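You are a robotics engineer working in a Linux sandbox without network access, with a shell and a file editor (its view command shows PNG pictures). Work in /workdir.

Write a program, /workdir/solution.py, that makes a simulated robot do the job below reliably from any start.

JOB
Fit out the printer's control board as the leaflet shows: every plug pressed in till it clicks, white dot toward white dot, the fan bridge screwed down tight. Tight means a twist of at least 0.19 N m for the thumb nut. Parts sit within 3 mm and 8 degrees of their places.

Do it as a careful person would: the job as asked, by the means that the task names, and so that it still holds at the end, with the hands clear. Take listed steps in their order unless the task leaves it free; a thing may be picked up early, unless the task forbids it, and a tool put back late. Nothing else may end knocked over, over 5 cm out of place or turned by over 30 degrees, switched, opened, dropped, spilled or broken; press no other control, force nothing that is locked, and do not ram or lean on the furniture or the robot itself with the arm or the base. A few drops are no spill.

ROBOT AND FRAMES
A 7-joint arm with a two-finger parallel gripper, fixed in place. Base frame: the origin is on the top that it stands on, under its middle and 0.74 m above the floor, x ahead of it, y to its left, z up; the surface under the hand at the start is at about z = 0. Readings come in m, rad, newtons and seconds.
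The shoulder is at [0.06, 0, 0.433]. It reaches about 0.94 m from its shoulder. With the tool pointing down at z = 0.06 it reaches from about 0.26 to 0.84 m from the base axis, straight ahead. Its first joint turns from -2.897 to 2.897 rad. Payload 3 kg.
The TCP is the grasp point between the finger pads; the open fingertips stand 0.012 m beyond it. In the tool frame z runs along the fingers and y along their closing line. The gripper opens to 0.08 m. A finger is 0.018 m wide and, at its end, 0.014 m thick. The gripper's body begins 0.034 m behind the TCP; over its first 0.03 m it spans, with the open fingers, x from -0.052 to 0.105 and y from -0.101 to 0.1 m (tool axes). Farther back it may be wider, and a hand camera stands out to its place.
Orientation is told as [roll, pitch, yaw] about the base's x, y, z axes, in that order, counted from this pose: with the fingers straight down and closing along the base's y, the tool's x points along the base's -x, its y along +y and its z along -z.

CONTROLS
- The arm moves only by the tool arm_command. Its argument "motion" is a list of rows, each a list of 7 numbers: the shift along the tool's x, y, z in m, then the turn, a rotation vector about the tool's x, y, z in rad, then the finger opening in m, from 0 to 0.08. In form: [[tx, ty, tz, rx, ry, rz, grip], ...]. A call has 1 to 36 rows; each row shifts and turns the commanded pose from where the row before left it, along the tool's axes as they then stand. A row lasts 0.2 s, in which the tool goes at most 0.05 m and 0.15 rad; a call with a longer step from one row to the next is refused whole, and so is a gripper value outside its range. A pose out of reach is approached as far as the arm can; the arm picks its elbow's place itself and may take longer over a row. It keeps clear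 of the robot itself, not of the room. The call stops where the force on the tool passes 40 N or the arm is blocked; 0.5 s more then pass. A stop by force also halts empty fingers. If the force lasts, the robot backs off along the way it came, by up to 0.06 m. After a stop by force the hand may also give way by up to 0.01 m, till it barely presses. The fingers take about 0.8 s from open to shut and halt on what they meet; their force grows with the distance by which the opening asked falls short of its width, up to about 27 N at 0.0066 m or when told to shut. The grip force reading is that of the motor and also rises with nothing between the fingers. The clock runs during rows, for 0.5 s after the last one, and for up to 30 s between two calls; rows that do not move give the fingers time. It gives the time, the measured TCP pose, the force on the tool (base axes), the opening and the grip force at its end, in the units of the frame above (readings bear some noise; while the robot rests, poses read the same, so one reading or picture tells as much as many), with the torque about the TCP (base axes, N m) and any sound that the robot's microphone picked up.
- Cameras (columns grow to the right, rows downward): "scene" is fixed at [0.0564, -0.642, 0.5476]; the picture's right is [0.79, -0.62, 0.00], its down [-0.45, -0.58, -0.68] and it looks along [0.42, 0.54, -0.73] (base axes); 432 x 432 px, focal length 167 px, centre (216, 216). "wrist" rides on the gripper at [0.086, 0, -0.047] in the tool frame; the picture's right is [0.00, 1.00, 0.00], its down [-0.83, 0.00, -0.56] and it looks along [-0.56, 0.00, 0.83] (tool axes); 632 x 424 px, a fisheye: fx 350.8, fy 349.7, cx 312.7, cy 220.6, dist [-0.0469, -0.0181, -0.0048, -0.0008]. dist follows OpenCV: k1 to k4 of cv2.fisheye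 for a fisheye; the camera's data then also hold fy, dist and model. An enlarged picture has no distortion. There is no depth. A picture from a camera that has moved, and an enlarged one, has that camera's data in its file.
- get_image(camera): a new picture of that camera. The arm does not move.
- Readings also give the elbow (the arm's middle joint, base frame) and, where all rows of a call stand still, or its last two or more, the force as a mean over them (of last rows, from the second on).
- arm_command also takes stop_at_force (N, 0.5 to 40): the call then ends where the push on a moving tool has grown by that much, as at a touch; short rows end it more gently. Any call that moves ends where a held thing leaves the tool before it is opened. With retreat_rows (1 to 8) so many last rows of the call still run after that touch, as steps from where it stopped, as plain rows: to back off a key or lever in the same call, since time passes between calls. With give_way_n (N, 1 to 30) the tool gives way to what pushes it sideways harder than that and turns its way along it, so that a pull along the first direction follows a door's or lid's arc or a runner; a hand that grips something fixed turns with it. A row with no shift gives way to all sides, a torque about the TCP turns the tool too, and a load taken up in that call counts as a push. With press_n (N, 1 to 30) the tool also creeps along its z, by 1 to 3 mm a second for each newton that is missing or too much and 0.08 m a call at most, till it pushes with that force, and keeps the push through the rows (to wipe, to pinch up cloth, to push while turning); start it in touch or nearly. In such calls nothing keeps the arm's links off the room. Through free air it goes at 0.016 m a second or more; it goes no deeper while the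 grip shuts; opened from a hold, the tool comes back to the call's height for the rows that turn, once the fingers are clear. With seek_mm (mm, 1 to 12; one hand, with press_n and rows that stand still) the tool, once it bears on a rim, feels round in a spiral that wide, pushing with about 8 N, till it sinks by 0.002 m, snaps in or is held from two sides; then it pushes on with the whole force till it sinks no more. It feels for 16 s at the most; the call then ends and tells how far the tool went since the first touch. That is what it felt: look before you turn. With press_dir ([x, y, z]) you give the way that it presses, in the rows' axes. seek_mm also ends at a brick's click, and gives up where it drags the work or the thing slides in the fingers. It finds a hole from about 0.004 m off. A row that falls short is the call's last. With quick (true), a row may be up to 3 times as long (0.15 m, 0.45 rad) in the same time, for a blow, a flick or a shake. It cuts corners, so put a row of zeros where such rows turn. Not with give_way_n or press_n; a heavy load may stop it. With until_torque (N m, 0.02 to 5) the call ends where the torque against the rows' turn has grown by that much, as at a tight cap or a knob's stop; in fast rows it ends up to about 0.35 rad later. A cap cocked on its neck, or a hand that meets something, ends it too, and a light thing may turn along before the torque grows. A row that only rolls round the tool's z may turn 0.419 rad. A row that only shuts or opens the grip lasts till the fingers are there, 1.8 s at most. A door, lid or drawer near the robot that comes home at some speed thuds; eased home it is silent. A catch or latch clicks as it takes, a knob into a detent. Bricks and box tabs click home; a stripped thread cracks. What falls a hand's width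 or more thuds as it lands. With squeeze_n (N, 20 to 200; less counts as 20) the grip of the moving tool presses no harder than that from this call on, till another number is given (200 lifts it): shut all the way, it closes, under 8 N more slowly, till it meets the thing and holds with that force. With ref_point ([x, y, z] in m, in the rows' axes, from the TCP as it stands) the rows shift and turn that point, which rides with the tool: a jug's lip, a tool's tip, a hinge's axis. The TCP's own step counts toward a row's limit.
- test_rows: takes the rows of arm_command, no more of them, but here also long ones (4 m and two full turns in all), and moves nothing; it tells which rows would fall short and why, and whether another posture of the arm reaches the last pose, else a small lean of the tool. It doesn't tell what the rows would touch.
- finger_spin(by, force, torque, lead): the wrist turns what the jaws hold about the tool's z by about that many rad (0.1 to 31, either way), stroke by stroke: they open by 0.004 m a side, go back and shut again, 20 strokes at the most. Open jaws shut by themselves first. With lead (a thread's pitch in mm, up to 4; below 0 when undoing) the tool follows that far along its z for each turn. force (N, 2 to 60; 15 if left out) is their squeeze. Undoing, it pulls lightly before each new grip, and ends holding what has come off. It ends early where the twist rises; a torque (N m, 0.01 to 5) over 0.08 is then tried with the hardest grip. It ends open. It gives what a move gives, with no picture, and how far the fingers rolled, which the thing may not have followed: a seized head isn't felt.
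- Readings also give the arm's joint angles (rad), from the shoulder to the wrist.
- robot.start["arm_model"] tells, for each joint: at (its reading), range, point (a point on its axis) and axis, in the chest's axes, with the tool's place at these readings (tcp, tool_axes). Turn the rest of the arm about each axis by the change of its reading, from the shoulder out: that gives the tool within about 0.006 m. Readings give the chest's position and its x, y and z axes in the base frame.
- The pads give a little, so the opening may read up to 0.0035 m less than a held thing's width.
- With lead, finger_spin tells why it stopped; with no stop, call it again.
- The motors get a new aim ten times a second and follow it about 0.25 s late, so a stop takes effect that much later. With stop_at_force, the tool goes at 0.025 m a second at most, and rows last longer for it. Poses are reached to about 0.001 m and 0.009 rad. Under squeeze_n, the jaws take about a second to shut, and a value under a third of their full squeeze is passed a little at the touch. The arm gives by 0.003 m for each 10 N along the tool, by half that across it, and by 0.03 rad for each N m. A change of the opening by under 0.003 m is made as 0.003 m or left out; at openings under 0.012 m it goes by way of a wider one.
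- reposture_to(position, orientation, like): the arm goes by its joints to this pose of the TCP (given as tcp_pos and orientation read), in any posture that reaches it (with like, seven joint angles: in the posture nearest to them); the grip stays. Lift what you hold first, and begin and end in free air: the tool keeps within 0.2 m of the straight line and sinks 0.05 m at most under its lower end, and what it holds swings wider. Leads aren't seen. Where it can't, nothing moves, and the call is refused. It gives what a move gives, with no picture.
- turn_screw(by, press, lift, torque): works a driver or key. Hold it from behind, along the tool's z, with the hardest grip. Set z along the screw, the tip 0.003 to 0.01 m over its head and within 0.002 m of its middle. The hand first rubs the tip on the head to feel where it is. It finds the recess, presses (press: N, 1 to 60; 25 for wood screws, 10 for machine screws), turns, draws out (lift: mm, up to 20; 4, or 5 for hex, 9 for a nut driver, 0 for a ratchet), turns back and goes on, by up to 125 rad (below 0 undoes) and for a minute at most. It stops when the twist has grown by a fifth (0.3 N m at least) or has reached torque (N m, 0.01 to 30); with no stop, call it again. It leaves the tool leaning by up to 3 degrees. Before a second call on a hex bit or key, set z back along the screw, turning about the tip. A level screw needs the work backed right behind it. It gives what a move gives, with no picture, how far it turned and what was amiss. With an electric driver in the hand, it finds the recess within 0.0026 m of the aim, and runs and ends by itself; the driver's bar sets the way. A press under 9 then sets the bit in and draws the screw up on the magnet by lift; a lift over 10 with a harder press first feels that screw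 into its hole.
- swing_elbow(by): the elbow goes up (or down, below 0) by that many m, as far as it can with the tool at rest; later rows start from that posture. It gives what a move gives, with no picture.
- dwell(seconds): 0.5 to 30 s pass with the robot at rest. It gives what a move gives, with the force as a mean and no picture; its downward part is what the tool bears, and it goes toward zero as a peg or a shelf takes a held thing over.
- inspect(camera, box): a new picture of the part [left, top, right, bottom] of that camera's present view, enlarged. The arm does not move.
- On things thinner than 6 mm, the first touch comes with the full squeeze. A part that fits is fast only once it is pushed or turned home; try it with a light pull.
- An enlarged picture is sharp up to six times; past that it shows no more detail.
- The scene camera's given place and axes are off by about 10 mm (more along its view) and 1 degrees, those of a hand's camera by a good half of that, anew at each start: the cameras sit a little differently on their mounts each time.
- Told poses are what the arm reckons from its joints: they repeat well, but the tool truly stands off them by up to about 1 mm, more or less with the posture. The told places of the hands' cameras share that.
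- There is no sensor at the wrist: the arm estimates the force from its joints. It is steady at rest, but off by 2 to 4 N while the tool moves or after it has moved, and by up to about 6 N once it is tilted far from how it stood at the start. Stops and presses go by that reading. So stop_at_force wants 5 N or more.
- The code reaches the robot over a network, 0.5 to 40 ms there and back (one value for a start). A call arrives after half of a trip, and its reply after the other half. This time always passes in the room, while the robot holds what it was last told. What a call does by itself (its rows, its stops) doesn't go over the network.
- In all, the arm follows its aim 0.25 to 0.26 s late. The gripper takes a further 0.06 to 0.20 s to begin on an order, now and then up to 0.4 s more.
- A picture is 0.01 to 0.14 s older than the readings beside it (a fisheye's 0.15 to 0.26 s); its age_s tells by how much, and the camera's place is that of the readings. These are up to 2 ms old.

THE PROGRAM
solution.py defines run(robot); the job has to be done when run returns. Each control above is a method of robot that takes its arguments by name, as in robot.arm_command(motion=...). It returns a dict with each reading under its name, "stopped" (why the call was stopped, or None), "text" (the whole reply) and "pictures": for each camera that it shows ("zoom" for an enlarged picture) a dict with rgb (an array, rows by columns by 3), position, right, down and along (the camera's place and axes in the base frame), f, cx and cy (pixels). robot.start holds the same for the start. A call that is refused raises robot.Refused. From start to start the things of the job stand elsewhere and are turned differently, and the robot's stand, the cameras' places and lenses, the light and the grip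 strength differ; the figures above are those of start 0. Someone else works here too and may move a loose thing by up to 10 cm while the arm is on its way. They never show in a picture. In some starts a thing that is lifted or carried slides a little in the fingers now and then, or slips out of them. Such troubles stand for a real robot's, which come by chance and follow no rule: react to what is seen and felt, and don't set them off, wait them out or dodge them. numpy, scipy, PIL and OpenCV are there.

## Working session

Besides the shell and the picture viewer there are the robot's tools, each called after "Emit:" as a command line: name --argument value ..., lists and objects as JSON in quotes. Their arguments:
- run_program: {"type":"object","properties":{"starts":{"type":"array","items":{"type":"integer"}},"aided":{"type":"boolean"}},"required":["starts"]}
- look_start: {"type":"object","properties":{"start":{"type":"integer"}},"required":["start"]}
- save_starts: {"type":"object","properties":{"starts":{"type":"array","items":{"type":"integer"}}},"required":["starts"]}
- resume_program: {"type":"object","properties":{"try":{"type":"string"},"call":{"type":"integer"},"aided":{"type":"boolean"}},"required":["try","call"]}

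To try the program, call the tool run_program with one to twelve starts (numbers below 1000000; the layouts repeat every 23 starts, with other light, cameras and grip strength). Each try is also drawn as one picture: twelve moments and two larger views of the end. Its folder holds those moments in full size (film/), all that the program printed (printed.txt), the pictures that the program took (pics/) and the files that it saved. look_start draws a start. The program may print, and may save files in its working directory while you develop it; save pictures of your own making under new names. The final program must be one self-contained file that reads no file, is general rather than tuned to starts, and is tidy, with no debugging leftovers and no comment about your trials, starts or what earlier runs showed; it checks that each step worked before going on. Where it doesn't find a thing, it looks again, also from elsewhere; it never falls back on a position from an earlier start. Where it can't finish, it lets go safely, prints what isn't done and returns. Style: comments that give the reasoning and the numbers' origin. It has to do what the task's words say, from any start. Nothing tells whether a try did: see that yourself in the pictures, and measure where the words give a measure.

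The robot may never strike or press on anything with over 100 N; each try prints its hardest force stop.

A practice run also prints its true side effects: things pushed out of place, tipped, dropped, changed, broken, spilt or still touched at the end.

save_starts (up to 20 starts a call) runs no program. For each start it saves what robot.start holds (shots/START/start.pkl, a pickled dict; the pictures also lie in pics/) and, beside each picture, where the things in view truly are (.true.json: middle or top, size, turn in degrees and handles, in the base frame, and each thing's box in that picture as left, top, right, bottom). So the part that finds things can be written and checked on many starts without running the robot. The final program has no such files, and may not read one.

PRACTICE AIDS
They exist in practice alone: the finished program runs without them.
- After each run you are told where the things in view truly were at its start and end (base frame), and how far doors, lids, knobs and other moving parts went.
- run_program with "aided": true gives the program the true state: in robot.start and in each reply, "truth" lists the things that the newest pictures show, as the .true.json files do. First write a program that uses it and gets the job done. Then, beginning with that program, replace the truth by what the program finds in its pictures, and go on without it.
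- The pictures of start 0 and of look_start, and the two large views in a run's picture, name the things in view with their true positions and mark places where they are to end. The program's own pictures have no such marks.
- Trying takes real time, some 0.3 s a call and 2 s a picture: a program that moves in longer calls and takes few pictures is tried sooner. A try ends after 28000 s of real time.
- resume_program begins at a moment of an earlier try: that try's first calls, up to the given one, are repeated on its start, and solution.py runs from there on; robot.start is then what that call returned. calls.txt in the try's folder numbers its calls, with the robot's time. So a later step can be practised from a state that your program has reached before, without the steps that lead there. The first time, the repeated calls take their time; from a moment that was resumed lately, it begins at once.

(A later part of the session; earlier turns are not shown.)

Emit:
run_program --starts '[148,149,150,151,152,153,154,155,156,157,158,159]' --aided false

```text
start 148: the program ran to its end; ended at 1496 s after 897 calls; force stops 1, the hardest at 42 N; side effects: none; picture: runs/055_start148/film.png
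truly, at the start (base frame, m): fan bridge middle [0.067, -0.435, 0.007], turned -90.0 degrees; white spacer middle [0.29, -0.7, 0.017], turned 156.0 degrees; blue motor driver middle [0.391, -0.295, 0.008], turned -98.0 degrees; blue motor driver middle [0.158, -0.303, 0.008], turned 148.0 degrees; blue motor driver middle [0.297, -0.478, 0.011], turned -51.0 degrees; blue motor driver middle [0.174, -0.025, 0.008], turned 46.0 degrees; green terminal plug middle [0.285, -0.613, 0.008], turned -165.0 degrees; red fuse middle [0.204, -0.65, 0.009], turned -95.0 degrees; yellow fuse middle [0.12, -0.484, 0.007], turned 178.0 degrees; wireless module middle [0.157, -0.78, 0.026], turned -101.0 degrees; teal firmware stick middle [0.093, -0.742, 0.027], turned -101.0 degrees; thumb nut middle [0.297, -0.371, 0.007], turned -12.0 degrees; thumb nut middle [-0.02, -0.518, 0.007], turned 36.0 degrees; leaflet middle [0.473, -0.567, 0.133], turned -80.0 degrees; driver holder middle [0.17, -0.19, 0.006], turned -90.0 degrees
truly, at the end (base frame, m): fan bridge middle [0.235, -0.45, 0.052], turned -90.0 degrees; blue motor driver middle [0.235, -0.418, 0.023], turned -90.0 degrees; blue motor driver middle [0.235, -0.386, 0.023], turned -90.0 degrees; blue motor driver middle [0.235, -0.45, 0.023], turned -90.0 degrees; green terminal plug middle [0.16, -0.384, 0.022], turned -91.0 degrees; green terminal plug middle [0.16, -0.358, 0.022], turned -90.0 degrees; green terminal plug middle [0.16, -0.41, 0.022], turned -90.0 degrees; red fuse middle [0.16, -0.438, 0.021], turned -91.0 degrees; yellow fuse middle [0.16, -0.46, 0.021], turned -89.0 degrees; orange relay middle [0.16, -0.488, 0.023], turned -90.0 degrees; wireless module middle [0.16, -0.518, 0.031], turned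 -90.0 degrees; teal firmware stick middle [0.16, -0.544, 0.032], turned -90.0 degrees; thumb nut middle [0.235, -0.354, 0.056], turned -95.0 degrees; thumb nut middle [0.235, -0.546, 0.056], turned 113.0 degrees; leaflet middle [0.473, -0.567, 0.133], turned -80.0 degrees; plug holder middle [0.137, -0.704, 0.006], turned -101.0 degrees

start 149: the program ran to its end; ended at 1347 s after 811 calls; force stops 0; side effects: none; picture: runs/055_start149/film.png
truly, at the start (base frame, m): fan bridge middle [0.384, -0.385, 0.007], turned 123.0 degrees; white spacer middle [0.357, -0.189, 0.017], turned -88.0 degrees; white spacer middle [0.515, -0.376, 0.017], turned 102.0 degrees; blue motor driver middle [0.32, -0.103, 0.013], turned -46.0 degrees; blue motor driver middle [0.478, 0.109, 0.008], turned 166.0 degrees; blue motor driver middle [0.345, 0.148, 0.008], turned -154.0 degrees; blue motor driver middle [0.468, 0.017, 0.008], turned 104.0 degrees; gold motor driver middle [0.457, -0.276, 0.008], turned 36.0 degrees; green terminal plug middle [0.567, -0.369, 0.008], turned 131.0 degrees; green terminal plug middle [0.662, -0.224, 0.012], turned -167.0 degrees; green terminal plug middle [0.735, -0.314, 0.008], turned -121.0 degrees; red fuse middle [0.537, -0.503, 0.003], turned -18.0 degrees; yellow fuse middle [0.781, -0.334, 0.003], turned 38.0 degrees; orange relay middle [0.651, -0.158, 0.011], turned 69.0 degrees; wireless module middle [0.78, -0.45, 0.026], turned -42.0 degrees; teal firmware stick middle [0.714, -0.485, 0.027], turned -42.0 degrees
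truly, at the end (base frame, m): fan bridge middle [0.555, -0.152, 0.052], turned 135.0 degrees; white spacer middle [0.623, -0.22, 0.028], turned 111.0 degrees; blue motor driver middle [0.578, -0.175, 0.023], turned -45.0 degrees; green terminal plug middle [0.455, -0.158, 0.022], turned -45.0 degrees; green terminal plug middle [0.437, -0.14, 0.022], turned -45.0 degrees; green terminal plug middle [0.474, -0.177, 0.022], turned -45.0 degrees; red fuse middle [0.494, -0.196, 0.021], turned -45.0 degrees; yellow fuse middle [0.509, -0.212, 0.021], turned -45.0 degrees; orange relay middle [0.529, -0.232, 0.023], turned -45.0 degrees; wireless module middle [0.55, -0.253, 0.031], turned -45.0 degrees; teal firmware stick middle [0.569, -0.271, 0.032], turned 135.0 degrees; thumb nut middle [0.487, -0.084, 0.056], turned -101.0 degrees; thumb nut middle [0.623, -0.22, 0.056], turned 69.0 degrees; leaflet middle [0.781, -0.012, 0.133], turned -46.0 degrees; plug holder middle [0.705, -0.429, 0.006], turned -42.0 degrees; driver holder middle [0.281, 0.0, 0.006], turned -45.0 degrees

start 150: the program ran to its end; ended at 1463 s after 861 calls; force stops 0; side effects: none; picture: runs/055_start150/film.png
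truly, at the start (base frame, m): fan bridge middle [0.598, 0.378, 0.007], turned 75.0 degrees; white spacer middle [0.725, 0.091, 0.017], turned 126.0 degrees; white spacer middle [0.502, 0.295, 0.017], turned 122.0 degrees; blue motor driver middle [0.828, 0.04, 0.008], turned 103.0 degrees; blue motor driver middle [0.739, 0.206, 0.015], turned -148.0 degrees; blue motor driver middle [0.691, 0.373, 0.008], turned 92.0 degrees; blue motor driver middle [0.778, 0.062, 0.008], turned -36.0 degrees; gold motor driver middle [0.683, 0.255, 0.008], turned -127.0 degrees; green terminal plug middle [0.359, 0.379, 0.008], turned 148.0 degrees; green terminal plug middle [0.339, 0.087, 0.014], turned 108.0 degrees; green terminal plug middle [0.431, 0.074, 0.012], turned 38.0 degrees; red fuse middle [0.255, 0.346, 0.003], turned -72.0 degrees; yellow fuse middle [0.398, 0.442, 0.003], turned 96.0 degrees; orange relay middle [0.715, 0.305, 0.009], turned 31.0 degrees; wireless module middle [0.221, 0.101, 0.026], turned 176.0 degrees; teal firmware stick middle [0.25, 0.169, 0.027], turned 176.0 degrees
truly, at the end (base frame, m): fan bridge middle [0.551, 0.115, 0.052], turned 0.0 degrees; white spacer middle [0.454, 0.116, 0.028], turned 78.0 degrees; blue motor driver middle [0.518, 0.115, 0.023], turned -180.0 degrees; green terminal plug middle [0.59, 0.19, 0.022], turned 180.0 degrees; green terminal plug middle [0.616, 0.19, 0.022], turned 180.0 degrees; green terminal plug middle [0.642, 0.19, 0.023], turned -179.0 degrees; red fuse middle [0.562, 0.19, 0.021], turned 179.0 degrees; yellow fuse middle [0.54, 0.19, 0.021], turned 180.0 degrees; orange relay middle [0.512, 0.19, 0.023], turned -179.0 degrees; wireless module middle [0.482, 0.19, 0.031], turned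 180.0 degrees; teal firmware stick middle [0.456, 0.19, 0.032], turned 0.0 degrees; thumb nut middle [0.646, 0.115, 0.056], turned -175.0 degrees; thumb nut middle [0.454, 0.115, 0.056], turned -74.0 degrees; plug holder middle [0.293, 0.132, 0.006], turned 176.0 degrees; leaflet middle [0.515, -0.124, 0.133], turned 171.0 degrees; driver holder middle [0.818, 0.186, 0.006], turned 179.0 degrees

start 151: the program ran to its end; ended at 1333 s after 815 calls; force stops 0; side effects: none; picture: runs/055_start151/film.png
truly, at the start (base frame, m): fan bridge middle [0.472, 0.235, 0.007], turned -135.0 degrees; white spacer middle [0.485, 0.335, 0.017], turned 26.0 degrees; white spacer middle [0.569, 0.367, 0.017], turned -10.0 degrees; blue motor driver middle [0.675, 0.226, 0.011], turned 73.0 degrees; blue motor driver middle [0.835, 0.221, 0.008], turned -134.0 degrees; blue motor driver middle [0.778, 0.296, 0.012], turned -28.0 degrees; blue motor driver middle [0.444, 0.363, 0.008], turned 78.0 degrees; gold motor driver middle [0.543, 0.451, 0.008], turned 61.0 degrees; green terminal plug middle [0.322, 0.131, 0.008], turned -173.0 degrees; green terminal plug middle [0.363, 0.227, 0.008], turned 76.0 degrees; green terminal plug middle [0.288, 0.297, 0.008], turned -108.0 degrees; red fuse middle [0.435, 0.095, 0.007], turned -128.0 degrees; yellow fuse middle [0.377, -0.107, 0.009], turned -66.0 degrees; orange relay middle [0.647, 0.262, 0.009], turned -47.0 degrees; wireless module middle [0.338, -0.133, 0.026], turned -115.0 degrees; teal firmware stick middle [0.286, -0.081, 0.027], turned -115.0 degrees
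truly, at the end (base frame, m): fan bridge middle [0.591, 0.117, 0.052], turned -135.0 degrees; white spacer middle [0.522, 0.049, 0.028], turned 0.0 degrees; green terminal plug middle [0.584, 0.216, 0.022], turned -134.0 degrees; green terminal plug middle [0.602, 0.235, 0.022], turned -134.0 degrees; green terminal plug middle [0.566, 0.198, 0.022], turned -136.0 degrees; red fuse middle [0.546, 0.178, 0.021], turned -135.0 degrees; yellow fuse middle [0.531, 0.163, 0.021], turned -135.0 degrees; orange relay middle [0.511, 0.143, 0.023], turned -135.0 degrees; wireless module middle [0.49, 0.122, 0.031], turned -136.0 degrees; teal firmware stick middle [0.471, 0.103, 0.032], turned 45.0 degrees; thumb nut middle [0.523, 0.049, 0.056], turned -107.0 degrees; leaflet middle [0.672, -0.07, 0.133], turned -139.0 degrees; plug holder middle [0.336, -0.055, 0.006], turned -115.0 degrees; driver holder middle [0.728, 0.346, 0.006], turned -135.0 degrees

start 152: the program ran to its end; ended at 1386 s after 842 calls; force stops 0; side effects: none; picture: runs/055_start152/film.png
truly, at the start (base frame, m): fan bridge middle [0.292, 0.169, 0.007], turned 26.0 degrees; white spacer middle [0.67, 0.105, 0.017], turned -138.0 degrees; white spacer middle [0.223, -0.273, 0.017], turned 42.0 degrees; blue motor driver middle [0.716, 0.125, 0.008], turned -80.0 degrees; blue motor driver middle [0.84, 0.154, 0.008], turned -139.0 degrees; blue motor driver middle [0.632, 0.323, 0.014], turned -14.0 degrees; blue motor driver middle [0.528, 0.24, 0.008], turned -91.0 degrees; gold motor driver middle [0.398, 0.354, 0.008], turned -92.0 degrees; green terminal plug middle [0.265, -0.062, 0.014], turned -146.0 degrees; green terminal plug middle [0.164, 0.041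, 0.008], turned -67.0 degrees; green terminal plug middle [0.324, 0.064, 0.008], turned 109.0 degrees; red fuse middle [0.442, -0.049, 0.007], turned -137.0 degrees; yellow fuse middle [0.345, -0.246, 0.003], turned 134.0 degrees; orange relay middle [0.454, 0.226, 0.009], turned 21.0 degrees; wireless module middle [0.265, -0.166, 0.026], turned -135.0 degrees; teal firmware stick middle [0.233, -0.099, 0.027], turned -135.0 degrees
truly, at the end (base frame, m): fan bridge middle [0.52, 0.046, 0.052], turned -135.0 degrees; white spacer middle [0.452, -0.022, 0.028], turned 125.0 degrees; green terminal plug middle [0.514, 0.146, 0.022], turned -135.0 degrees; green terminal plug middle [0.495, 0.127, 0.022], turned -135.0 degrees; green terminal plug middle [0.532, 0.164, 0.022], turned -136.0 degrees; red fuse middle [0.475, 0.108, 0.021], turned -135.0 degrees; yellow fuse middle [0.46, 0.092, 0.021], turned -135.0 degrees; orange relay middle [0.44, 0.072, 0.023], turned -135.0 degrees; wireless module middle [0.419, 0.051, 0.031], turned -135.0 degrees; teal firmware stick middle [0.4, 0.032, 0.032], turned 44.0 degrees; thumb nut middle [0.588, 0.114, 0.056], turned -130.0 degrees; thumb nut middle [0.452, -0.022, 0.056], turned 43.0 degrees; plug holder middle [0.289, -0.092, 0.006], turned -135.0 degrees; leaflet middle [0.7, -0.109, 0.133], turned -136.0 degrees; driver holder middle [0.675, 0.304, 0.006], turned -148.0 degrees

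start 153: the program ran to its end; ended at 1374 s after 824 calls; force stops 0; side effects: none; picture: runs/055_start153/film.png
truly, at the start (base frame, m): fan bridge middle [0.472, 0.233, 0.007], turned -135.0 degrees; white spacer middle [0.662, 0.436, 0.017], turned 154.0 degrees; white spacer middle [0.197, 0.206, 0.017], turned -29.0 degrees; blue motor driver middle [0.754, 0.188, 0.008], turned 143.0 degrees; blue motor driver middle [0.606, 0.344, 0.013], turned 146.0 degrees; blue motor driver middle [0.407, 0.253, 0.008], turned 160.0 degrees; blue motor driver middle [0.857, 0.166, 0.008], turned -37.0 degrees; gold motor driver middle [0.725, 0.257, 0.011], turned -36.0 degrees; green terminal plug middle [0.348, -0.227, 0.008], turned -25.0 degrees; green terminal plug middle [0.424, -0.118, 0.008], turned 162.0 degrees; green terminal plug middle [0.475, -0.033, 0.008], turned 64.0 degrees; red fuse middle [0.429, 0.112, 0.007], turned 40.0 degrees; yellow fuse middle [0.428, 0.308, 0.003], turned -130.0 degrees; orange relay middle [0.57, 0.39, 0.009], turned -113.0 degrees; wireless module middle [0.331, -0.075, 0.026], turned -129.0 degrees; teal firmware stick middle [0.292, -0.012, 0.027], turned -129.0 degrees
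truly, at the end (base frame, m): fan bridge middle [0.591, 0.117, 0.053], turned -135.0 degrees; white spacer middle [0.523, 0.048, 0.028], turned -164.0 degrees; green terminal plug middle [0.565, 0.198, 0.022], turned -135.0 degrees; green terminal plug middle [0.584, 0.216, 0.022], turned -135.0 degrees; green terminal plug middle [0.602, 0.235, 0.022], turned -136.0 degrees; red fuse middle [0.546, 0.178, 0.021], turned -135.0 degrees; yellow fuse middle [0.53, 0.163, 0.021], turned -135.0 degrees; orange relay middle [0.511, 0.143, 0.023], turned -135.0 degrees; wireless module middle [0.49, 0.122, 0.031], turned -135.0 degrees; teal firmware stick middle [0.471, 0.103, 0.032], turned -135.0 degrees; thumb nut middle [0.523, 0.049, 0.057], turned -54.0 degrees; leaflet middle [0.671, -0.109, 0.133], turned -147.0 degrees; plug holder middle [0.348, 0.001, 0.006], turned -129.0 degrees; driver holder middle [0.711, 0.353, 0.006], turned -133.0 degrees

start 154: the program ran to its end; ended at 1513 s after 921 calls; force stops 0; side effects: none; picture: runs/055_start154/film.png
truly, at the start (base frame, m): fan bridge middle [0.426, 0.192, 0.007], turned -132.0 degrees; white spacer middle [0.52, 0.344, 0.017], turned -34.0 degrees; white spacer middle [0.302, 0.021, 0.017], turned 132.0 degrees; blue motor driver middle [0.431, 0.397, 0.008], turned 128.0 degrees; blue motor driver middle [0.661, 0.282, 0.014], turned 121.0 degrees; blue motor driver middle [0.556, 0.281, 0.012], turned -152.0 degrees; blue motor driver middle [0.617, 0.216, 0.01], turned -144.0 degrees; gold motor driver middle [0.373, 0.269, 0.008], turned 154.0 degrees; green terminal plug middle [0.263, 0.134, 0.008], turned 39.0 degrees; green terminal plug middle [0.198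, 0.019, 0.008], turned 99.0 degrees; green terminal plug middle [0.4, -0.06, 0.014], turned 79.0 degrees; red fuse middle [0.251, 0.062, 0.003], turned 173.0 degrees; yellow fuse middle [0.332, -0.149, 0.009], turned -62.0 degrees; orange relay middle [0.341, 0.303, 0.009], turned -73.0 degrees; wireless module middle [0.311, -0.199, 0.026], turned -135.0 degrees; teal firmware stick middle [0.279, -0.133, 0.027], turned -135.0 degrees
truly, at the end (base frame, m): fan bridge middle [0.52, 0.046, 0.052], turned -135.0 degrees; white spacer middle [0.452, -0.022, 0.028], turned -27.0 degrees; green terminal plug middle [0.513, 0.145, 0.023], turned -134.0 degrees; green terminal plug middle [0.495, 0.127, 0.022], turned -135.0 degrees; green terminal plug middle [0.532, 0.164, 0.022], turned -135.0 degrees; red fuse middle [0.475, 0.108, 0.021], turned -135.0 degrees; yellow fuse middle [0.46, 0.092, 0.021], turned 46.0 degrees; orange relay middle [0.44, 0.072, 0.023], turned -135.0 degrees; wireless module middle [0.419, 0.051, 0.031], turned -135.0 degrees; teal firmware stick middle [0.4, 0.033, 0.032], turned 44.0 degrees; thumb nut middle [0.452, -0.022, 0.056], turned -158.0 degrees; plug holder middle [0.335, -0.125, 0.006], turned -135.0 degrees; leaflet middle [0.605, -0.207, 0.133], turned -143.0 degrees; driver holder middle [0.654, 0.326, 0.006], turned -135.0 degrees

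start 155: the program ran to its end; ended at 1619 s after 1015 calls; force stops 1, the hardest at 40 N; side effects: none; picture: runs/055_start155/film.png
truly, at the start (base frame, m): fan bridge middle [0.522, 0.283, 0.007], turned -135.0 degrees; white spacer middle [0.417, 0.402, 0.017], turned -154.0 degrees; white spacer middle [0.558, 0.087, 0.017], turned -151.0 degrees; blue motor driver middle [0.511, 0.49, 0.008], turned 106.0 degrees; blue motor driver middle [0.646, 0.417, 0.008], turned 162.0 degrees; blue motor driver middle [0.559, 0.507, 0.008], turned 134.0 degrees; blue motor driver middle [0.47, 0.343, 0.008], turned 121.0 degrees; gold motor driver middle [0.828, 0.256, 0.008], turned -104.0 degrees; green terminal plug middle [0.442, 0.372, 0.008], turned -60.0 degrees; green terminal plug middle [0.674, 0.093, 0.008], turned -23.0 degrees; green terminal plug middle [0.401, 0.078, 0.014], turned -145.0 degrees; red fuse middle [0.575, -0.002, 0.003], turned -148.0 degrees; yellow fuse middle [0.268, -0.06, 0.003], turned 30.0 degrees; orange relay middle [0.799, 0.296, 0.009], turned -145.0 degrees; wireless module middle [0.347, 0.009, 0.026], turned -146.0 degrees; teal firmware stick middle [0.329, 0.081, 0.027], turned -146.0 degrees
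truly, at the end (base frame, m): fan bridge middle [0.661, 0.188, 0.052], turned -135.0 degrees; white spacer middle [0.593, 0.119, 0.028], turned 127.0 degrees; green terminal plug middle [0.655, 0.287, 0.022], turned -135.0 degrees; green terminal plug middle [0.673, 0.305, 0.022], turned -135.0 degrees; green terminal plug middle [0.636, 0.269, 0.022], turned -135.0 degrees; red fuse middle [0.617, 0.249, 0.021], turned -135.0 degrees; yellow fuse middle [0.601, 0.233, 0.021], turned -135.0 degrees; orange relay middle [0.581, 0.214, 0.023], turned -136.0 degrees; wireless module middle [0.56, 0.193, 0.031], turned -135.0 degrees; teal firmware stick middle [0.542, 0.174, 0.032], turned 45.0 degrees; thumb nut middle [0.593, 0.119, 0.056], turned 64.0 degrees; leaflet middle [0.814, 0.024, 0.133], turned -143.0 degrees; plug holder middle [0.386, 0.077, 0.006], turned -146.0 degrees; driver holder middle [0.799, 0.417, 0.006], turned -135.0 degrees

start 156: the program ran to its end; ended at 1442 s after 876 calls; force stops 0; side effects: none; picture: runs/055_start156/film.png
truly, at the start (base frame, m): fan bridge middle [0.621, 0.168, 0.007], turned 2.0 degrees; white spacer middle [0.659, 0.095, 0.017], turned -68.0 degrees; white spacer middle [0.668, 0.398, 0.017], turned -173.0 degrees; blue motor driver middle [0.298, 0.337, 0.011], turned 105.0 degrees; blue motor driver middle [0.281, 0.268, 0.014], turned -173.0 degrees; blue motor driver middle [0.177, 0.411, 0.008], turned -169.0 degrees; blue motor driver middle [0.412, 0.121, 0.008], turned 25.0 degrees; gold motor driver middle [0.329, 0.074, 0.008], turned -75.0 degrees; green terminal plug middle [0.87, 0.182, 0.008], turned -36.0 degrees; green terminal plug middle [0.771, 0.144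, 0.008], turned 178.0 degrees; red fuse middle [0.73, 0.286, 0.009], turned -156.0 degrees; yellow fuse middle [0.648, 0.28, 0.003], turned 146.0 degrees; orange relay middle [0.612, 0.392, 0.012], turned 90.0 degrees; wireless module middle [0.844, 0.314, 0.026], turned 0.0 degrees; thumb nut middle [0.131, 0.451, 0.007], turned 61.0 degrees; thumb nut middle [0.462, 0.13, 0.007], turned 169.0 degrees
truly, at the end (base frame, m): fan bridge middle [0.5, 0.335, 0.052], turned 0.0 degrees; white spacer middle [0.596, 0.335, 0.028], turned -34.0 degrees; green terminal plug middle [0.434, 0.26, 0.022], turned 1.0 degrees; green terminal plug middle [0.408, 0.26, 0.022], turned 0.0 degrees; green terminal plug middle [0.46, 0.26, 0.022], turned 0.0 degrees; red fuse middle [0.488, 0.26, 0.021], turned 0.0 degrees; yellow fuse middle [0.51, 0.26, 0.021], turned 0.0 degrees; orange relay middle [0.538, 0.26, 0.023], turned 0.0 degrees; wireless module middle [0.568, 0.26, 0.031], turned 0.0 degrees; teal firmware stick middle [0.595, 0.26, 0.032], turned 0.0 degrees; thumb nut middle [0.596, 0.335, 0.056], turned 71.0 degrees; thumb nut middle [0.404, 0.335, 0.056], turned -64.0 degrees; leaflet middle [0.447, 0.525, 0.133], turned -1.0 degrees; plug holder middle [0.774, 0.278, 0.006], turned 0.0 degrees; driver holder middle [0.222, 0.253, 0.006], turned 6.0 degrees

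start 157: the program ran to its end; ended at 1436 s after 892 calls; force stops 2, the hardest at 46 N; side effects: none; picture: runs/055_start157/film.png
truly, at the start (base frame, m): fan bridge middle [0.512, 0.019, 0.007], turned 0.0 degrees; white spacer middle [0.688, -0.028, 0.017], turned -4.0 degrees; white spacer middle [0.476, -0.09, 0.017], turned -59.0 degrees; blue motor driver middle [0.444, 0.25, 0.012], turned 168.0 degrees; blue motor driver middle [0.528, -0.061, 0.008], turned -26.0 degrees; blue motor driver middle [0.302, -0.026, 0.008], turned -144.0 degrees; blue motor driver middle [0.18, 0.085, 0.018], turned 0.0 degrees; gold motor driver middle [0.407, 0.288, 0.008], turned 178.0 degrees; green terminal plug middle [0.364, 0.081, 0.01], turned -163.0 degrees; green terminal plug middle [0.612, -0.1, 0.008], turned 178.0 degrees; green terminal plug middle [0.554, 0.071, 0.012], turned 176.0 degrees; yellow fuse middle [0.83, 0.23, 0.003], turned -51.0 degrees; orange relay middle [0.336, -0.071, 0.009], turned 0.0 degrees; wireless module middle [0.815, 0.15, 0.026], turned -3.0 degrees; teal firmware stick middle [0.786, 0.081, 0.027], turned -3.0 degrees; thumb nut middle [0.398, -0.083, 0.007], turned -78.0 degrees
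truly, at the end (base frame, m): fan bridge middle [0.501, 0.185, 0.052], turned 0.0 degrees; blue motor driver middle [0.436, 0.185, 0.023], turned 0.0 degrees; blue motor driver middle [0.468, 0.185, 0.023], turned 0.0 degrees; blue motor driver middle [0.5, 0.185, 0.023], turned 0.0 degrees; green terminal plug middle [0.408, 0.11, 0.022], turned 0.0 degrees; green terminal plug middle [0.46, 0.11, 0.022], turned 1.0 degrees; green terminal plug middle [0.434, 0.11, 0.022], turned 0.0 degrees; red fuse middle [0.488, 0.11, 0.021], turned 0.0 degrees; yellow fuse middle [0.51, 0.11, 0.021], turned 0.0 degrees; orange relay middle [0.538, 0.11, 0.023], turned 0.0 degrees; wireless module middle [0.568, 0.11, 0.031], turned 1.0 degrees; teal firmware stick middle [0.595, 0.11, 0.032], turned 0.0 degrees; thumb nut middle [0.404, 0.185, 0.056], turned -16.0 degrees; thumb nut middle [0.596, 0.185, 0.056], turned -157.0 degrees; plug holder middle [0.743, 0.118, 0.006], turned -3.0 degrees; leaflet middle [0.446, 0.431, 0.133], turned 4.0 degrees

start 158: the program ran to its end; ended at 1697 s after 1424 calls; force stops 1, the hardest at 40 N; side effects: none; picture: runs/055_start158/film.png
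truly, at the start (base frame, m): fan bridge middle [0.55, 0.282, 0.007], turned -180.0 degrees; white spacer middle [0.519, 0.354, 0.017], turned -41.0 degrees; white spacer middle [0.368, 0.044, 0.017], turned -54.0 degrees; blue motor driver middle [0.694, 0.183, 0.008], turned -103.0 degrees; blue motor driver middle [0.72, 0.07, 0.008], turned -110.0 degrees; blue motor driver middle [0.721, 0.315, 0.008], turned -56.0 degrees; blue motor driver middle [0.57, 0.049, 0.008], turned 136.0 degrees; gold motor driver middle [0.804, 0.043, 0.008], turned 129.0 degrees; green terminal plug middle [0.35, 0.398, 0.008], turned 27.0 degrees; green terminal plug middle [0.175, 0.186, 0.008], turned -153.0 degrees; green terminal plug middle [0.282, 0.378, 0.008], turned 103.0 degrees; red fuse middle [0.308, 0.075, 0.003], turned 58.0 degrees; yellow fuse middle [0.453, 0.372, 0.003], turned -27.0 degrees; orange relay middle [0.698, 0.134, 0.009], turned -9.0 degrees; wireless module middle [0.22, 0.181, 0.026], turned -172.0 degrees; teal firmware stick middle [0.234, 0.254, 0.027], turned -172.0 degrees
truly, at the end (base frame, m): fan bridge middle [0.55, 0.282, 0.007], turned -180.0 degrees; white spacer middle [0.646, 0.116, 0.028], turned -78.0 degrees; white spacer middle [0.368, 0.044, 0.017], turned -54.0 degrees; blue motor driver middle [0.582, 0.115, 0.023], turned -180.0 degrees; blue motor driver middle [0.55, 0.115, 0.023], turned 180.0 degrees; blue motor driver middle [0.518, 0.115, 0.023], turned 180.0 degrees; blue motor driver middle [0.614, 0.115, 0.023], turned -180.0 degrees; gold motor driver middle [0.486, 0.115, 0.023], turned -180.0 degrees; green terminal plug middle [0.642, 0.19, 0.022], turned -180.0 degrees; green terminal plug middle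 [0.59, 0.19, 0.022], turned 180.0 degrees; green terminal plug middle [0.616, 0.19, 0.022], turned -179.0 degrees; red fuse middle [0.562, 0.19, 0.021], turned 180.0 degrees; yellow fuse middle [0.54, 0.19, 0.021], turned 180.0 degrees; orange relay middle [0.512, 0.19, 0.023], turned -179.0 degrees; wireless module middle [0.482, 0.19, 0.031], turned -180.0 degrees; teal firmware stick middle [0.456, 0.19, 0.032], turned -180.0 degrees
Not finished, as the spacer is nowhere to be seen. Not fitted: spacer, fan bridge, thumb nut, thumb nut

start 159: the program ran to its end; ended at 1419 s after 863 calls; force stops 0; side effects: none; picture: runs/055_start159/film.png
truly, at the start (base frame, m): fan bridge middle [0.1, -0.452, 0.007], turned -93.0 degrees; white spacer middle [0.399, -0.093, 0.017], turned -131.0 degrees; white spacer middle [0.028, -0.585, 0.017], turned -168.0 degrees; blue motor driver middle [0.396, -0.307, 0.008], turned -59.0 degrees; blue motor driver middle [0.038, -0.306, 0.008], turned 64.0 degrees; blue motor driver middle [0.131, -0.289, 0.008], turned 56.0 degrees; blue motor driver middle [-0.021, -0.316, 0.008], turned 171.0 degrees; gold motor driver middle [0.204, -0.273, 0.008], turned -99.0 degrees; green terminal plug middle [0.085, -0.694, 0.008], turned -145.0 degrees; green terminal plug middle [0.029, -0.759, 0.008], turned 12.0 degrees; green terminal plug middle [0.28, -0.66, 0.014], turned 97.0 degrees; red fuse middle [0.166, -0.456, 0.007], turned 1.0 degrees; yellow fuse middle [0.323, -0.669, 0.003], turned -17.0 degrees; orange relay middle [0.362, -0.403, 0.009], turned -94.0 degrees; wireless module middle [0.24, -0.82, 0.026], turned -98.0 degrees; teal firmware stick middle [0.174, -0.786, 0.027],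 turned -98.0 degrees
truly, at the end (base frame, m): fan bridge middle [0.285, -0.45, 0.052], turned -90.0 degrees; white spacer middle [0.285, -0.546, 0.028], turned -125.0 degrees; green terminal plug middle [0.21, -0.384, 0.022], turned -90.0 degrees; green terminal plug middle [0.21, -0.41, 0.022], turned -90.0 degrees; green terminal plug middle [0.21, -0.358, 0.022], turned -90.0 degrees; red fuse middle [0.21, -0.438, 0.021], turned -90.0 degrees; yellow fuse middle [0.21, -0.46, 0.021], turned -90.0 degrees; orange relay middle [0.21, -0.488, 0.023], turned -90.0 degrees; wireless module middle [0.21, -0.518, 0.031], turned -90.0 degrees; teal firmware stick middle [0.21, -0.544, 0.032], turned -90.0 degrees; thumb nut middle [0.285, -0.546, 0.056], turned 62.0 degrees; plug holder middle [0.215, -0.746, 0.006], turned -98.0 degrees; leaflet middle [0.536, -0.423, 0.133], turned -92.0 degrees; driver holder middle [0.226, -0.159, 0.006], turned -86.0 degrees
```

```bash
cd /workdir && cat src/p8*.py
```

```text
# ----------------------------------------------------------------------------------------------
# What is known about the bench, and looking for it
# ----------------------------------------------------------------------------------------------

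UNSEEN_ROOM = np.array([box((-2000, -2000, 0), (2000, 2000, 275))])    # nothing tops the leaflet
STAND_SHAPE = Shape([("black", block(450, 356, 72, 103, -75, 46)), ("black", block(400, 280, 0, 72, -100, 45)),
                     ("white", block(230, 170, 103, 440, 25))], 500)
# Places in the board's frame that are well clear of the table's edge and of the wall.
WORK_AREA = np.array([(x, y, -BOARD_TOP) for x in range(-440, 441, 20) for y in range(-320, 161, 20)])
LOOKOUTS = ((0, -10), (0, -230), (-280, -200), (-280, 60), (280, 60), (280, -200), (0, 120))
UPRIGHT = np.diag([0, 0, 1e3, 1e8, 1e8, 0])     # a fit's weight that keeps a thing flat on the table


class Part:
    def __init__(self, kind, T, rating=1.0):
        self.kind, self.T, self.rating, self.fitted = kind, T, rating, False
        self.moves = 0      # how often it has been set on the table

    @property
    def middle(self):
        return apply(self.T, self.kind.shape.middle)

    @property
    def boxes(self):
        return placed(self.kind.boxes, self.T)


def ball(centre, radius):
    return centre + radius * sphere(20)


def surroundings(kind, T, margin):
    """Points round a part, that far from it."""
    corners = list(itertools.product(*zip(kind.shape.low, kind.shape.high)))
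    return np.vstack([ball(corner, margin) for corner in apply(T, corners)])


def hidden_share(points, eye, screens):
    hidden = [shape.hides(apply(inverse(T), points), apply(inverse(T), eye)) for shape, T in screens]
    return np.any(hidden, axis=0).mean()


def straight_down(along):
    """A liking for cameras that look straight down, the picture's long side in this direction."""
    return lambda camera: 30 * (1 + camera[2, 2]) - 3 * abs(camera[:3, 0] @ along)


class Bench:
    def __init__(self, arm):
        self.arm = arm
        self.board = self.leaflet = None
        self.holders = []           # (shape, boxes, pose)
        self.parts = []
        self.board_looks = []       # (told camera pose, points on the board, the same as that camera saw them)
        self.tcp_looks = []         # the TCP as the camera saw it
        self.bare = np.zeros(len(WORK_AREA))    # how much bare table has been seen round each place
        self.failed_grips = []      # tool poses
        self.refuted = []           # places where a close look showed no part; a sighting there needs more proof
        arm.obstacles = self.obstacles

    def fixtures(self):
        """Boxes of all that is not a part."""
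        if self.leaflet is None:
            return np.vstack([UNSEEN_ROOM, STAND])
        return np.vstack([TABLE, STAND, placed(np.vstack([BOARD_BOXES, WALL]), self.board),
                          placed(LEAFLET_BOXES, self.leaflet), *[placed(boxes, T) for _, boxes, T in self.holders]])

    def obstacles(self, but=()):
        return np.vstack([self.fixtures(), *[part.boxes for part in self.parts if part not in but]])

    def screens(self):
        return [(STAND_SHAPE, np.eye(4))] + ([] if self.leaflet is None else [(LEAFLET, self.leaflet)])

    def picture(self, points=None):
        view = self.arm.picture(points)
        return self.annotated(view) if self.leaflet is not None else view

    def annotated(self, view):
        """Tell a view what hides parts, and where the bench has a part's colour."""
        view.screens = view.screens[:1] + self.screens()
        pcb, white = view.shadow(PCB, self.board, 2), view.shadow(PLATE, self.board, 2)
        for shape, _, T in [*self.holders, (LEAFLET, LEAFLET_BOXES, self.leaflet)]:
            white |= view.shadow(shape, T, 2)
        green = view.smooth[..., 1]
        if pcb.any():       # the green plugs are brighter than the circuit board, but not than their sockets
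            view.backdrop["green"] = pcb & (green < 1.4 * np.median(green[pcb])) | view.shadow(TERMINALS, self.board, 2)
        view.backdrop["white"] = white & ~view.shadow(PCB, self.board)
        return view

    def look_at(self, point, distance, dislike=lambda camera: 0.0):
        """Bring the wrist camera to where it has a free sight of the point from that far."""
        arm, obstacles, options = self.arm, self.obstacles(), []
        body, ring = arm.body(), point + stack((circle(15, sides=4), 0))
        for yaw, pitch, roll in itertools.product(range(0, 360, 20), (34, 17, 0, -15), (0, -25, 25)):
            R = about(Z, yaw) @ about(X, roll) @ about(Y, pitch) @ FINGERS_DOWN
            T = pose(R, point - R @ apply(CAMERA, distance * Z))
            if gap(placed(body, T), obstacles) >= 25:
                posture, cost = arm.best_posture(T, obstacles)
                if posture is not None:
                    cost += 12 * hidden_share(ring, apply(T, CAMERA[:3, 3]), self.screens()) + abs(roll) / 80
                    options.append((cost + dislike(T @ CAMERA), T, posture))
        for _, T, posture in sorted(options, key=lambda option: option[0])[:6]:
            path = arm.route(arm.joints, posture)
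            if path:
                with contextlib.suppress(Mishap):
                    return arm.follow(path, T)
        raise NoWay("there is no place to look from")

    def neighbours(self, part):
        return [(other.kind.shape, other.T) for other in self.parts if other is not part]

    def hidden(self, part, T, tool):
        """How much of a part at the pose T other things hide from the camera, with the hand at `tool`."""
        points = apply(T, part.kind.shape.points[::len(part.kind.shape.points) // 30])
        screens = [*self.screens(), *self.neighbours(part), (BOARD, self.board)]
        return hidden_share(points, apply(tool, CAMERA[:3, 3]), screens)

    def look_closely(self, part):
        self.look_at(part.middle, 300 if part.kind is BRIDGE else 170,
                     lambda camera: 12 * self.hidden(part, part.T, camera @ inverse(CAMERA)))

    def match_board(self, guesses, doubt):
        """Fit the board within `doubt` mm of one of the guesses, in a new picture: (pose or None, picture)."""
        view = self.picture(apply(guesses[0], rim(236, 156, 0, 2)))
        view.screens += [(part.kind.shape, guesses[0] @ inverse(self.board) @ part.T)
                         for part in self.parts if part.fitted]
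        guesses = [slide(BOARD, slide(BOARD, T, view, doubt, doubt), view, 3) for T in guesses]
        T, score = max((fit(BOARD, T, view, (2, 1.5, 1, 0.7, 0.5, 0.4, 0.3, 0.2, 0.2)) for T in guesses),
                       key=lambda result: result[1])
        DEBUG("board", view, _board=T, score=score, step=step_between(guesses[0], T)[:3])
        return T if score > 0.33 else None, view

    def measure_board(self, guesses, doubt):
        """Add a look at the board to those that fix the camera's mount; False if it doesn't show."""
        T, view = self.match_board(guesses, doubt)
        if T is None:
            return False
        points = BOARD.points[shown_edges(BOARD, T, view)]
        points = points[np.linspace(0, len(points) - 1, 16).astype(int)]
        self.board_looks.append((view.told, points, apply(inverse(view.T) @ T, points)))
        self.board = T
        self.solve_mount()
        return True

    def check_board(self):
        """Look for the board anew, in case it has been moved; gives a wide picture of it."""
        self.look_at(self.board[:3, 3], 330, straight_down(self.board[:3, 0]))
        wide = self.picture()
        T = level(sight_board([wide], self.board[:3, 3], 130)[0], BOARD_TOP)
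        T = T if T[:3, 0] @ self.board[:3, 0] > 0 else T @ pose(about(Z, 180))
        T = self.match_board([T, self.board], 8)[0]
        if T is not None and (norm(step_between(self.board, T)[:2]) > 1.5 or apart(level(T), self.board)[1] > 0.7):
            for part in self.parts:
                part.T = level(T, BOARD_TOP) @ inverse(self.board) @ part.T if part.fitted else part.T
            self.board = level(T, BOARD_TOP)
        return self.annotated(wide)

    def measure_pads(self):
        """See where the fingers stand from the camera; unlike the board, this is free of the arm's errors."""
        pads, tool = pad_shape(self.arm.grip), self.arm.pose
        view = self.arm.picture(apply(tool, 1.15 * pads.corners))
        view.screens = []
        T, score = fit(pads, slide(pads, tool, view, 3, 3), view, FINE, (tool, np.diag([0, 0, 0, 1e4, 1e6, 1e4])))
        DEBUG("pads", view, score=score, off=(inverse(tool) @ T)[:3, 3])
        if score > 0.4 and apart(T, tool)[0] < 3:
            self.tcp_looks.append(apply(inverse(view.T), T[:3, 3]))
            self.solve_mount()

    def solve_mount(self):
        """The camera's mount and the board's pose that best agree with all looks at the board and the pads."""
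        flat = level(self.board, BOARD_TOP)

        def unpack(z):
            return pose(turn(z[3:6] / 1000), z[:3]), nudged(flat, np.r_[z[6:9], 0, 0, z[9] / 1000])

        def misfit(z):
            mount, board = unpack(z)
            # Far pictures count for less. The last terms hold the mount and the board's height
            # to what is known of them beforehand.
            errors = [(apply(told @ mount, seen) - apply(board, points)).ravel() * 200 / norm(seen.mean(0))
                      for told, points, seen in self.board_looks]
            errors += [apply(CAMERA @ mount, tcp) * 15 for tcp in self.tcp_looks]
            return np.concatenate([*errors, z[:3] / 4, z[3:6] / 8, z[8:9] * 3])

        result = least_squares(misfit, np.ones(10), diff_step=1e-3)
        DEBUG("mount", x=result.x, rms=np.sqrt((result.fun ** 2).mean()))
        self.arm.mount, self.board = unpack(result.x)

    def first_sights(self):
        """Wide pictures that may show the board: those of the start, then others with the hand turned round."""
        yield [View(picture) for picture in self.arm.robot.start["pictures"].values()]
        ahead = self.arm.aim
        for a in (-70, -140, 70, 140):
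            self.arm.line(ahead @ pose(about(Z, a)))
            yield [self.picture()]

    def find_board(self):
        """Find the board roughly, then exactly from straight above; gives the wide picture from there."""
        for views in self.first_sights():
            rough = [sight_board([view], np.array([300, 0]), np.array([500, 700]))[::-1] for view in views]
            for T in [T for score, T in best_first(rough) if score > 0.4]:
                with contextlib.suppress(Mishap):
                    self.look_at(T[:3, 3], 440, straight_down(T[:3, 0]))
                    view = self.picture()
                    T, score = sight_board([view], T[:3, 3], 250)
                    T = level(T, BOARD_TOP)
                    if score > 0.4 and self.measure_board([T, T @ pose(about(Z, 180))], 21):
                        view.remount(self.arm.mount)
                        return view
        raise Mishap("the board is nowhere to be seen")

    def calibrate(self):
        """See the board from different sides, as the camera sits a little askew on its mount."""
        for x in (0, -40, 40, 0):
            def sameness(camera):
                return -min(apart(camera, told)[1] + 1.5 * angle_between(camera[:3, 2], told[:3, 2])
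                            for told, _, _ in self.board_looks) / 30
            self.look_at(apply(self.board, (x, 0, 0)), 200, sameness)
            self.measure_board([self.board], 24 if len(self.board_looks) < 3 else 8)
        self.measure_pads()

    def on_board(self, point):
        return (abs(apply(inverse(self.board), point)[:2]) < (110, 70)).all()

    def floor_at(self, points, but=None):
        """Height of the table, tray, board or bridge under each point."""
        slabs = [(self.board, (129, 87), 4), (self.board, (110, 70), BOARD_TOP)]
        slabs += [(T, (94, 64), 6) for _, _, T in self.holders]
        for part in self.parts:
            if part.kind is BRIDGE and part is not but and part.T[2, 2] > 0.99:     # less 3 mm of doubt at its edges
                slabs += [(part.T, (w / 2 - 3, d / 2 - 3), part.T[2, 3] + top) for w, d, _, top, _ in BRIDGE.blocks]
        return np.max([z * (abs(apply(inverse(T), points)[..., :2]) < half).all(-1) for T, half, z in slabs], axis=0)

    def settled(self, kind, T, eye, most):
        """T moved along the line of sight, which a picture tells least about, till the part rests on something.

        On the bare table the height is sure; elsewhere the part is lowered by at most so much.
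        """
        floors = self.floor_at(apply(T, 1.2 * kind.shape.corners))
        if np.ptp(floors) == 0 and T[2, 2] > 0.997:
            T = level(T, T[2, 3])
        sight = unit(apply(T, kind.shape.middle) - eye)
        shifts = np.arange(-12, most + 3 * (floors.max() == 0), 0.2)[:, None] * sight
        points = apply(T, kind.shape.points) + shifts[:, None]
        misfit = abs((points[..., 2] - self.floor_at(points)).min(1)) + 0.3 * norm(shifts, axis=1)
        return shifted(T, shifts[misfit.argmin()])

    def note_bare_table(self, view):
        """Remember the places that a wide picture shows to be bare table."""
        spots = apply(self.board, WORK_AREA)[:, None] + stack((circle(36, sides=12), 0), (circle(18, sides=6), 0))
        self.bare = np.maximum(self.bare, (view.votes(spots, "table") > 0).mean(1))

    def bare_spots(self, part, toward, least):
        """Free places in easy reach, at least that far from a part: first those that are on its way."""
        spots, things = apply(self.board, WORK_AREA) * [1, 1, 0], self.obstacles(but=[part])[len(TABLE):]
        away, reach = norm(spots - part.middle, axis=1), norm((spots - SHOULDER)[:, :2], axis=1)
        costs = away + norm(spots - toward, axis=1) + 600 * (1 - self.bare) + 4 * np.maximum(abs(reach - 510) - 110, 0)
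        costs[(away < least) | (abs(reach - 510) > 200)] = math.inf
        while np.isfinite(costs).any():
            spot = spots[costs.argmin()]
            costs[costs.argmin()] = math.inf
            # Room for the fingers all round it, and for the hand's body above.
            room = np.array([box(spot, spot + 60 * Z, 42), box(spot + (-80, -80, 65), spot + (80, 80, 150))])
            if gap(room, things, 1) > 0:
                costs[norm(spots - spot, axis=1) < 35] = math.inf
                yield spot

    def blobs(self, view, wanted):
        """Patches of the parts' colours in a wide picture that no known thing explains: (colour, place, mm2)."""
        trays, free, bridge = view.backdrop["white"], view.open.copy(), False
        for part in sorted(self.parts, key=lambda part: part.kind is BRIDGE):
            shadow = view.shadow(part.kind.shape, part.T, 3) & free
            free &= ~shadow
            bridge = shadow if part.kind is BRIDGE else bridge
        ground = (view.masks["table"] | trays | view.shadow(PCB, self.board)).astype(np.float32)
        # Things on the floor or on a shelf aren't surrounded by the table.
        on_table = cv2.blur(ground * free, (61, 61)) > 0.4 * cv2.blur(free.astype(np.float32), (61, 61))
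        masks, found = dict(view.masks), []
        for colour, bench, least in (("green", view.backdrop.get("green", trays), 3), ("white", trays, 4),
                                     ("black", view.shadow(PLATE, self.board, 4), 4)):
            mask = (masks[colour] & ~bench).astype(np.uint8)
            masks[colour] = cv2.morphologyEx(mask, cv2.MORPH_OPEN, np.ones((least, least)))
        for colour in [*dict.fromkeys(kind.main for kind in KINDS), "black"]:
            mask = cv2.morphologyEx(masks[colour].astype(np.uint8), cv2.MORPH_CLOSE, np.ones((3, 3)))
            lost = wanted is not None and colour == wanted.main != BRIDGE.main      # it may lie on the bridge
            _, _, stats, centres = cv2.connectedComponentsWithStats(mask * (free | bridge & lost))
            for pixels, centre in zip(stats[1:, cv2.CC_STAT_AREA], centres[1:]):
                point = view.on_level(centre, 12)
                point = view.on_level(centre, 9 + self.floor_at(point))
                distance = norm(point - view.eye)
                area = pixels * (distance / view.f[0]) ** 2
                least, most = (110, 900) if colour in ("white", "black") else (30, 9000)
                if (pixels > 8 and least < area < most and distance < 1.6 * view.eye[2] and norm(point[:2]) < 1050
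                        and on_table[int(centre[1]), int(centre[0])]):
                    found.append((colour, point, area))
        return found

    def loose(self, kind=None):
        return [part for part in self.parts if not part.fitted and kind in (None, part.kind)]

    def missing(self, kind):
        return sum(part.kind is kind for part in self.parts) < sum(step[0] is kind for step in STEPS)

    def scan(self, wide, wanted=None):
        """Bring the list of loose parts up to date from a wide picture, with a close-up of each new patch.

        With a kind `wanted`, any patch at all is tried for that kind.
        """
        self.note_bare_table(wide)
        for part in self.loose():
            place = wide.shadow(part.kind.shape, part.T, 1)
            if wide.shows(ball(part.middle, part.kind.radius), 20).all() and wide.open[place].all():
                if wide.masks["table"][place].mean() > 0.8:
                    print("gone", part.kind.name, part.middle)  # DEBUG
                    self.parts.remove(part)
        DEBUG("scan", wide, blobs=[f"{c} {p[:2].round()} {a:.0f}" for c, p, a in self.blobs(wide, wanted)])
        known = list(self.parts)
        self.examine_pockets(wide)
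        blobs = sorted(self.blobs(wide, wanted), key=lambda blob: not wanted or blob[0] != wanted.main)
        for colour, point, area in blobs:
            if any(gap(part.boxes, box(point, point)[None]) < 8 for part in self.parts if part not in known):
                continue
            if wanted and self.missing(wanted) and not self.on_board(point) and wanted is not BRIDGE:
                self.examine({colour, wanted.main}, point)
            elif colour == "orange" and area > 800 and self.examine_bridge(wide, point):
                continue
            elif colour != "black" and (colour != "white" or self.missing(SPACER)):
                self.examine({colour}, point)

    def identify(self, colours, view, point):
        """The best match among the small parts of these colours: (rating, pose, kind)."""
        fitted = best_first((-gap(part.boxes, box(point, point)[None]), part) for part in self.parts if part.fitted)
        near, places = [part for closeness, part in fitted if closeness > -24], [(point, self.floor_at(point))]
        for part in near:       # their colours are none of the sought part's
            shape, colour = part.kind.shape, part.kind.main
            view.backdrop[colour] = view.backdrop.get(colour, False) | view.shadow(shape, part.T, 2)
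            view.screens.append((shape, part.T))
        if near:                # it may lie on top of the nearest
            top = near[0].T[2, 3] + near[0].kind.height
            places.append((view.on_level(view.project(point), top + 9), top))
        return best_first((*recognise(kind, view, *place), kind) for place in places
                          for kind in KINDS if kind.main in colours and kind is not BRIDGE)[0]

    def add(self, part):
        """List a part, unless a surer one takes up its place; gives whether it was listed."""
        rivals = [other for other in self.parts if gap(part.boxes, other.boxes) < -4]
        if any(other.fitted or other.rating > part.rating for other in rivals):
            return False
        self.parts = [other for other in self.parts if other not in rivals] + [part]
        return True

    def least_rating(self, part):
        """A pocket or the leaflet's margin is much like a spacer; on a tray, a spacer's colour tells nothing."""
        foot = part.middle * [1, 1, 0] + 8 * Z
        if part.kind is not SPACER:
            return 0.95
        return 1.05 if self.floor_at(foot) and gap(box(foot, foot)[None], self.fixtures()) > 0 else 1.27

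    def examine(self, colours, point):
        view = self.picture(ball(point, 36))
        rating, T, kind = self.identify(colours, view, point)
        DEBUG("examine", view, kind, T, ratings=[rating])
        if rating > (1.15 if self.on_board(point) else 0):      # the board is full of edges
            T = self.settled(kind, T, view.eye, 2 if self.on_board(point) else 12)
            part = Part(kind, plain_pose(kind, T), rating)
            if rating > self.least_rating(part) + 0.15 * sum(norm(part.middle - spot) < 15 for spot in self.refuted):
                self.add(part)

    def examine_place(self, kind, slot, depth):
        """The part that has fallen into or onto this place on the board, where a wide picture may miss it; or None."""
        self.look_closely(Part(kind, slot))
        view = self.picture(surroundings(kind, slot, 18))
        view.screens += [(BOARD, self.board)] + [(part.kind.shape, part.T) for part in self.parts if part.fitted]
        guesses = [slot, shifted(slot, (NUT_SEAT - POST_TOP if kind is NUT else min(depth, 10)) * Z)]
        if kind not in (SPACER, BRIDGE, NUT):       # a plug may stand askew in its socket's mouth
            guesses += [slot @ pose(about(axis, a), (depth - 1) * Z) for axis in (X, Y) for a in (-30, -15, 15, 30)]
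        _, T = best_first(rated_fit(kind, slide(kind.shape, T, view, 4), view, COARSE, (0.3, 20)) for T in guesses)[0]
        rating, T = rated_fit(kind, T, view, COARSE + FINE, (0.3, 20))
        DEBUG("inplace", view, kind, T, ratings=[rating], off=step_between(slot, T)[:3])
        part = Part(kind, T, rating + 1)
        # An empty socket rates up to 0.9; a bare post much less, and a shaded spacer doesn't look white.
        return part if rating > (0.8 if kind is SPACER else 1.05) and self.add(part) else None

    def look_over(self, place, distance, along, wanted=None):
        """Scan the table round a place in the board's frame, if the camera can get there."""
        with contextlib.suppress(Mishap):
            self.look_at(apply(self.board, (*place, 0)), distance, straight_down(self.board[:3, :3] @ along))
            self.scan(self.picture(), wanted)

    def search(self, kind):
        """Look over the table from one place after another till a loose part of this kind is known."""
        for distance, along in ((330, Y), (230, X)):
            for place in LOOKOUTS:
                if self.loose(kind):
                    return
                self.look_over(place, distance, along, kind)
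            if not self.loose(kind):    # it may have been taken for another part of its colour
                self.parts = [part for part in self.parts if part.fitted or part.kind.main != kind.main]
            if kind is not BRIDGE:
                self.search_trays(kind, along)

    def search_trays(self, kind, along):
        """A white or thin part on a white tray makes no patch, so the trays are gone over spot by spot."""
        for _, _, tray in self.holders:
            if self.loose(kind):
                return
            with contextlib.suppress(Mishap):
                self.look_at(tray[:3, 3], 260, straight_down(tray[:3, :3] @ along))
                for x, y in itertools.product(range(-76, 77, 38), range(-54, 55, 36)):
                    self.examine({kind.main}, apply(tray, (x, y, 16)))

    def examine_pockets(self, wide):
        """The two tall plugs show little from above, so their pockets in the tray are tried directly."""
        tray = self.holders[-1][2]
        for kind, place in ((RADIO, (70, 35, 6)), (STICK, (46, -35, 6))):
            middle = apply(tray, place) + 20 * Z
            if len(self.holders) < 2 or not self.missing(kind) or not wide.shows(ball(middle, 20), 20).all():
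                continue
            view = self.picture(ball(middle, 36))
            guesses = [slide(kind.shape, tray @ pose(about(Z, a), place), view, 4) for a in (0, 180)]
            rating, T = best_first(rated_fit(kind, T, view, FINE, (20, 2000)) for T in guesses)[0]
            DEBUG("pocket", view, kind, T, ratings=[rating])
            if rating > 0.8:
                self.add(Part(kind, T, 2))

    def refit(self, part):
        """Measure a part anew from near by; False if it isn't there."""
        kind = part.kind
        view = self.picture(surroundings(kind, part.T, 18))
        view.screens += self.neighbours(part)
        rating, T = rated_fit(kind, slide(kind.shape, part.T, view, 6), view, COARSE + FINE)
        rating, T = right_way_round(kind, rating, T, view)
        first = rating  # DEBUG
        if (rating < 1.35 or mark_seen(kind, T, view) < 0) and kind is not BRIDGE:
            rating, T, kind = best_first([(rating + 0.02, T, kind), self.identify({kind.main}, view, part.middle)])[0]
        DEBUG("refit", view, kind, T, ratings=[first, rating], dot=mark_seen(kind, T, view), change=step_between(part.T, T) * [1, 1, 1, 57, 57, 57], settle=(self.settled(kind, T, view.eye, 4) - T)[2, 3])
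        self.parts.remove(part)
        same, spot = kind is part.kind, part.middle
        part.kind, part.rating, part.T = kind, rating + 1, plain_pose(kind, self.settled(kind, T, view.eye, 1.5))
        if rating > self.least_rating(part):
            return self.add(part) and same
        self.refuted.append(spot)
        return False

    def examine_bridge(self, wide, point):
        floor = self.floor_at(point)
        for z in (floor, floor + 25, floor + POST_TOP) if floor else (0,):      # it may lie on the plugs or the posts
            ends = np.vstack([rim(34, 38, z + 4, 3) + x * X for x in (-90, 90)])
            tests = [(ends, "orange", 1), (rim(120, 32, z + 14), "black", 0.5), (rim(230, 54, z + 4), "orange", -0.5)]
            T = shifted(place_flat([wide], tests, (*(point[:2] - 110), 0), (*(point[:2] + 110), 180))[0], z * Z)
            view = self.picture(apply(T, rim(250, 70, 0, 2)))
            rating, T = rated_fit(BRIDGE, slide(BRIDGE.shape, T, view, 6), view, (3, 2, 2) + COARSE + FINE[:3])
            DEBUG("bridge", view, BRIDGE, T, ratings=[rating])
            if rating > 1.1:
                return self.add(Part(BRIDGE, T, rating))
        return False

    def survey(self):
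        self.arm.grip = WIDE
        self.arm.shift(max(0, 390 - self.arm.pose[2, 3]) * Z, 45)      # the hand may start just over the leaflet
        views = [self.find_board()]
        self.leaflet = sight_leaflet(views, self.board)[0]
        self.calibrate()
        views[0].remount(self.arm.mount)
        for side, (shape, boxes) in ((-1, DRIVER_HOLDER), (1, PLUG_HOLDER)):
            self.look_at(apply(self.board, (side * 210, -60, 0)), 440, straight_down(self.board[:3, 1]))
            views.append(self.arm.picture())
            self.leaflet = sight_leaflet(views, self.board)[0]
            wide = copy.copy(views[-1])
            wide.open = wide.open & ~np.any([wide.shadow(*screen, 3) for screen in self.screens()], axis=0)
            T = sight_holder([views[0], wide], self.board, side)[0]
            view = self.picture(apply(T, rim(200, 140, 0, 2)))
            self.holders.append((shape, boxes, fit(shape, T, view, (2, 1.5, 1, 0.7, 0.5, 0.4), (T, UPRIGHT))[0]))
            self.scan(self.annotated(wide))
        for place in LOOKOUTS:      # a part that isn't known could be knocked
            if any(map(self.missing, KINDS)):
                self.look_over(place, 330, X)
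```

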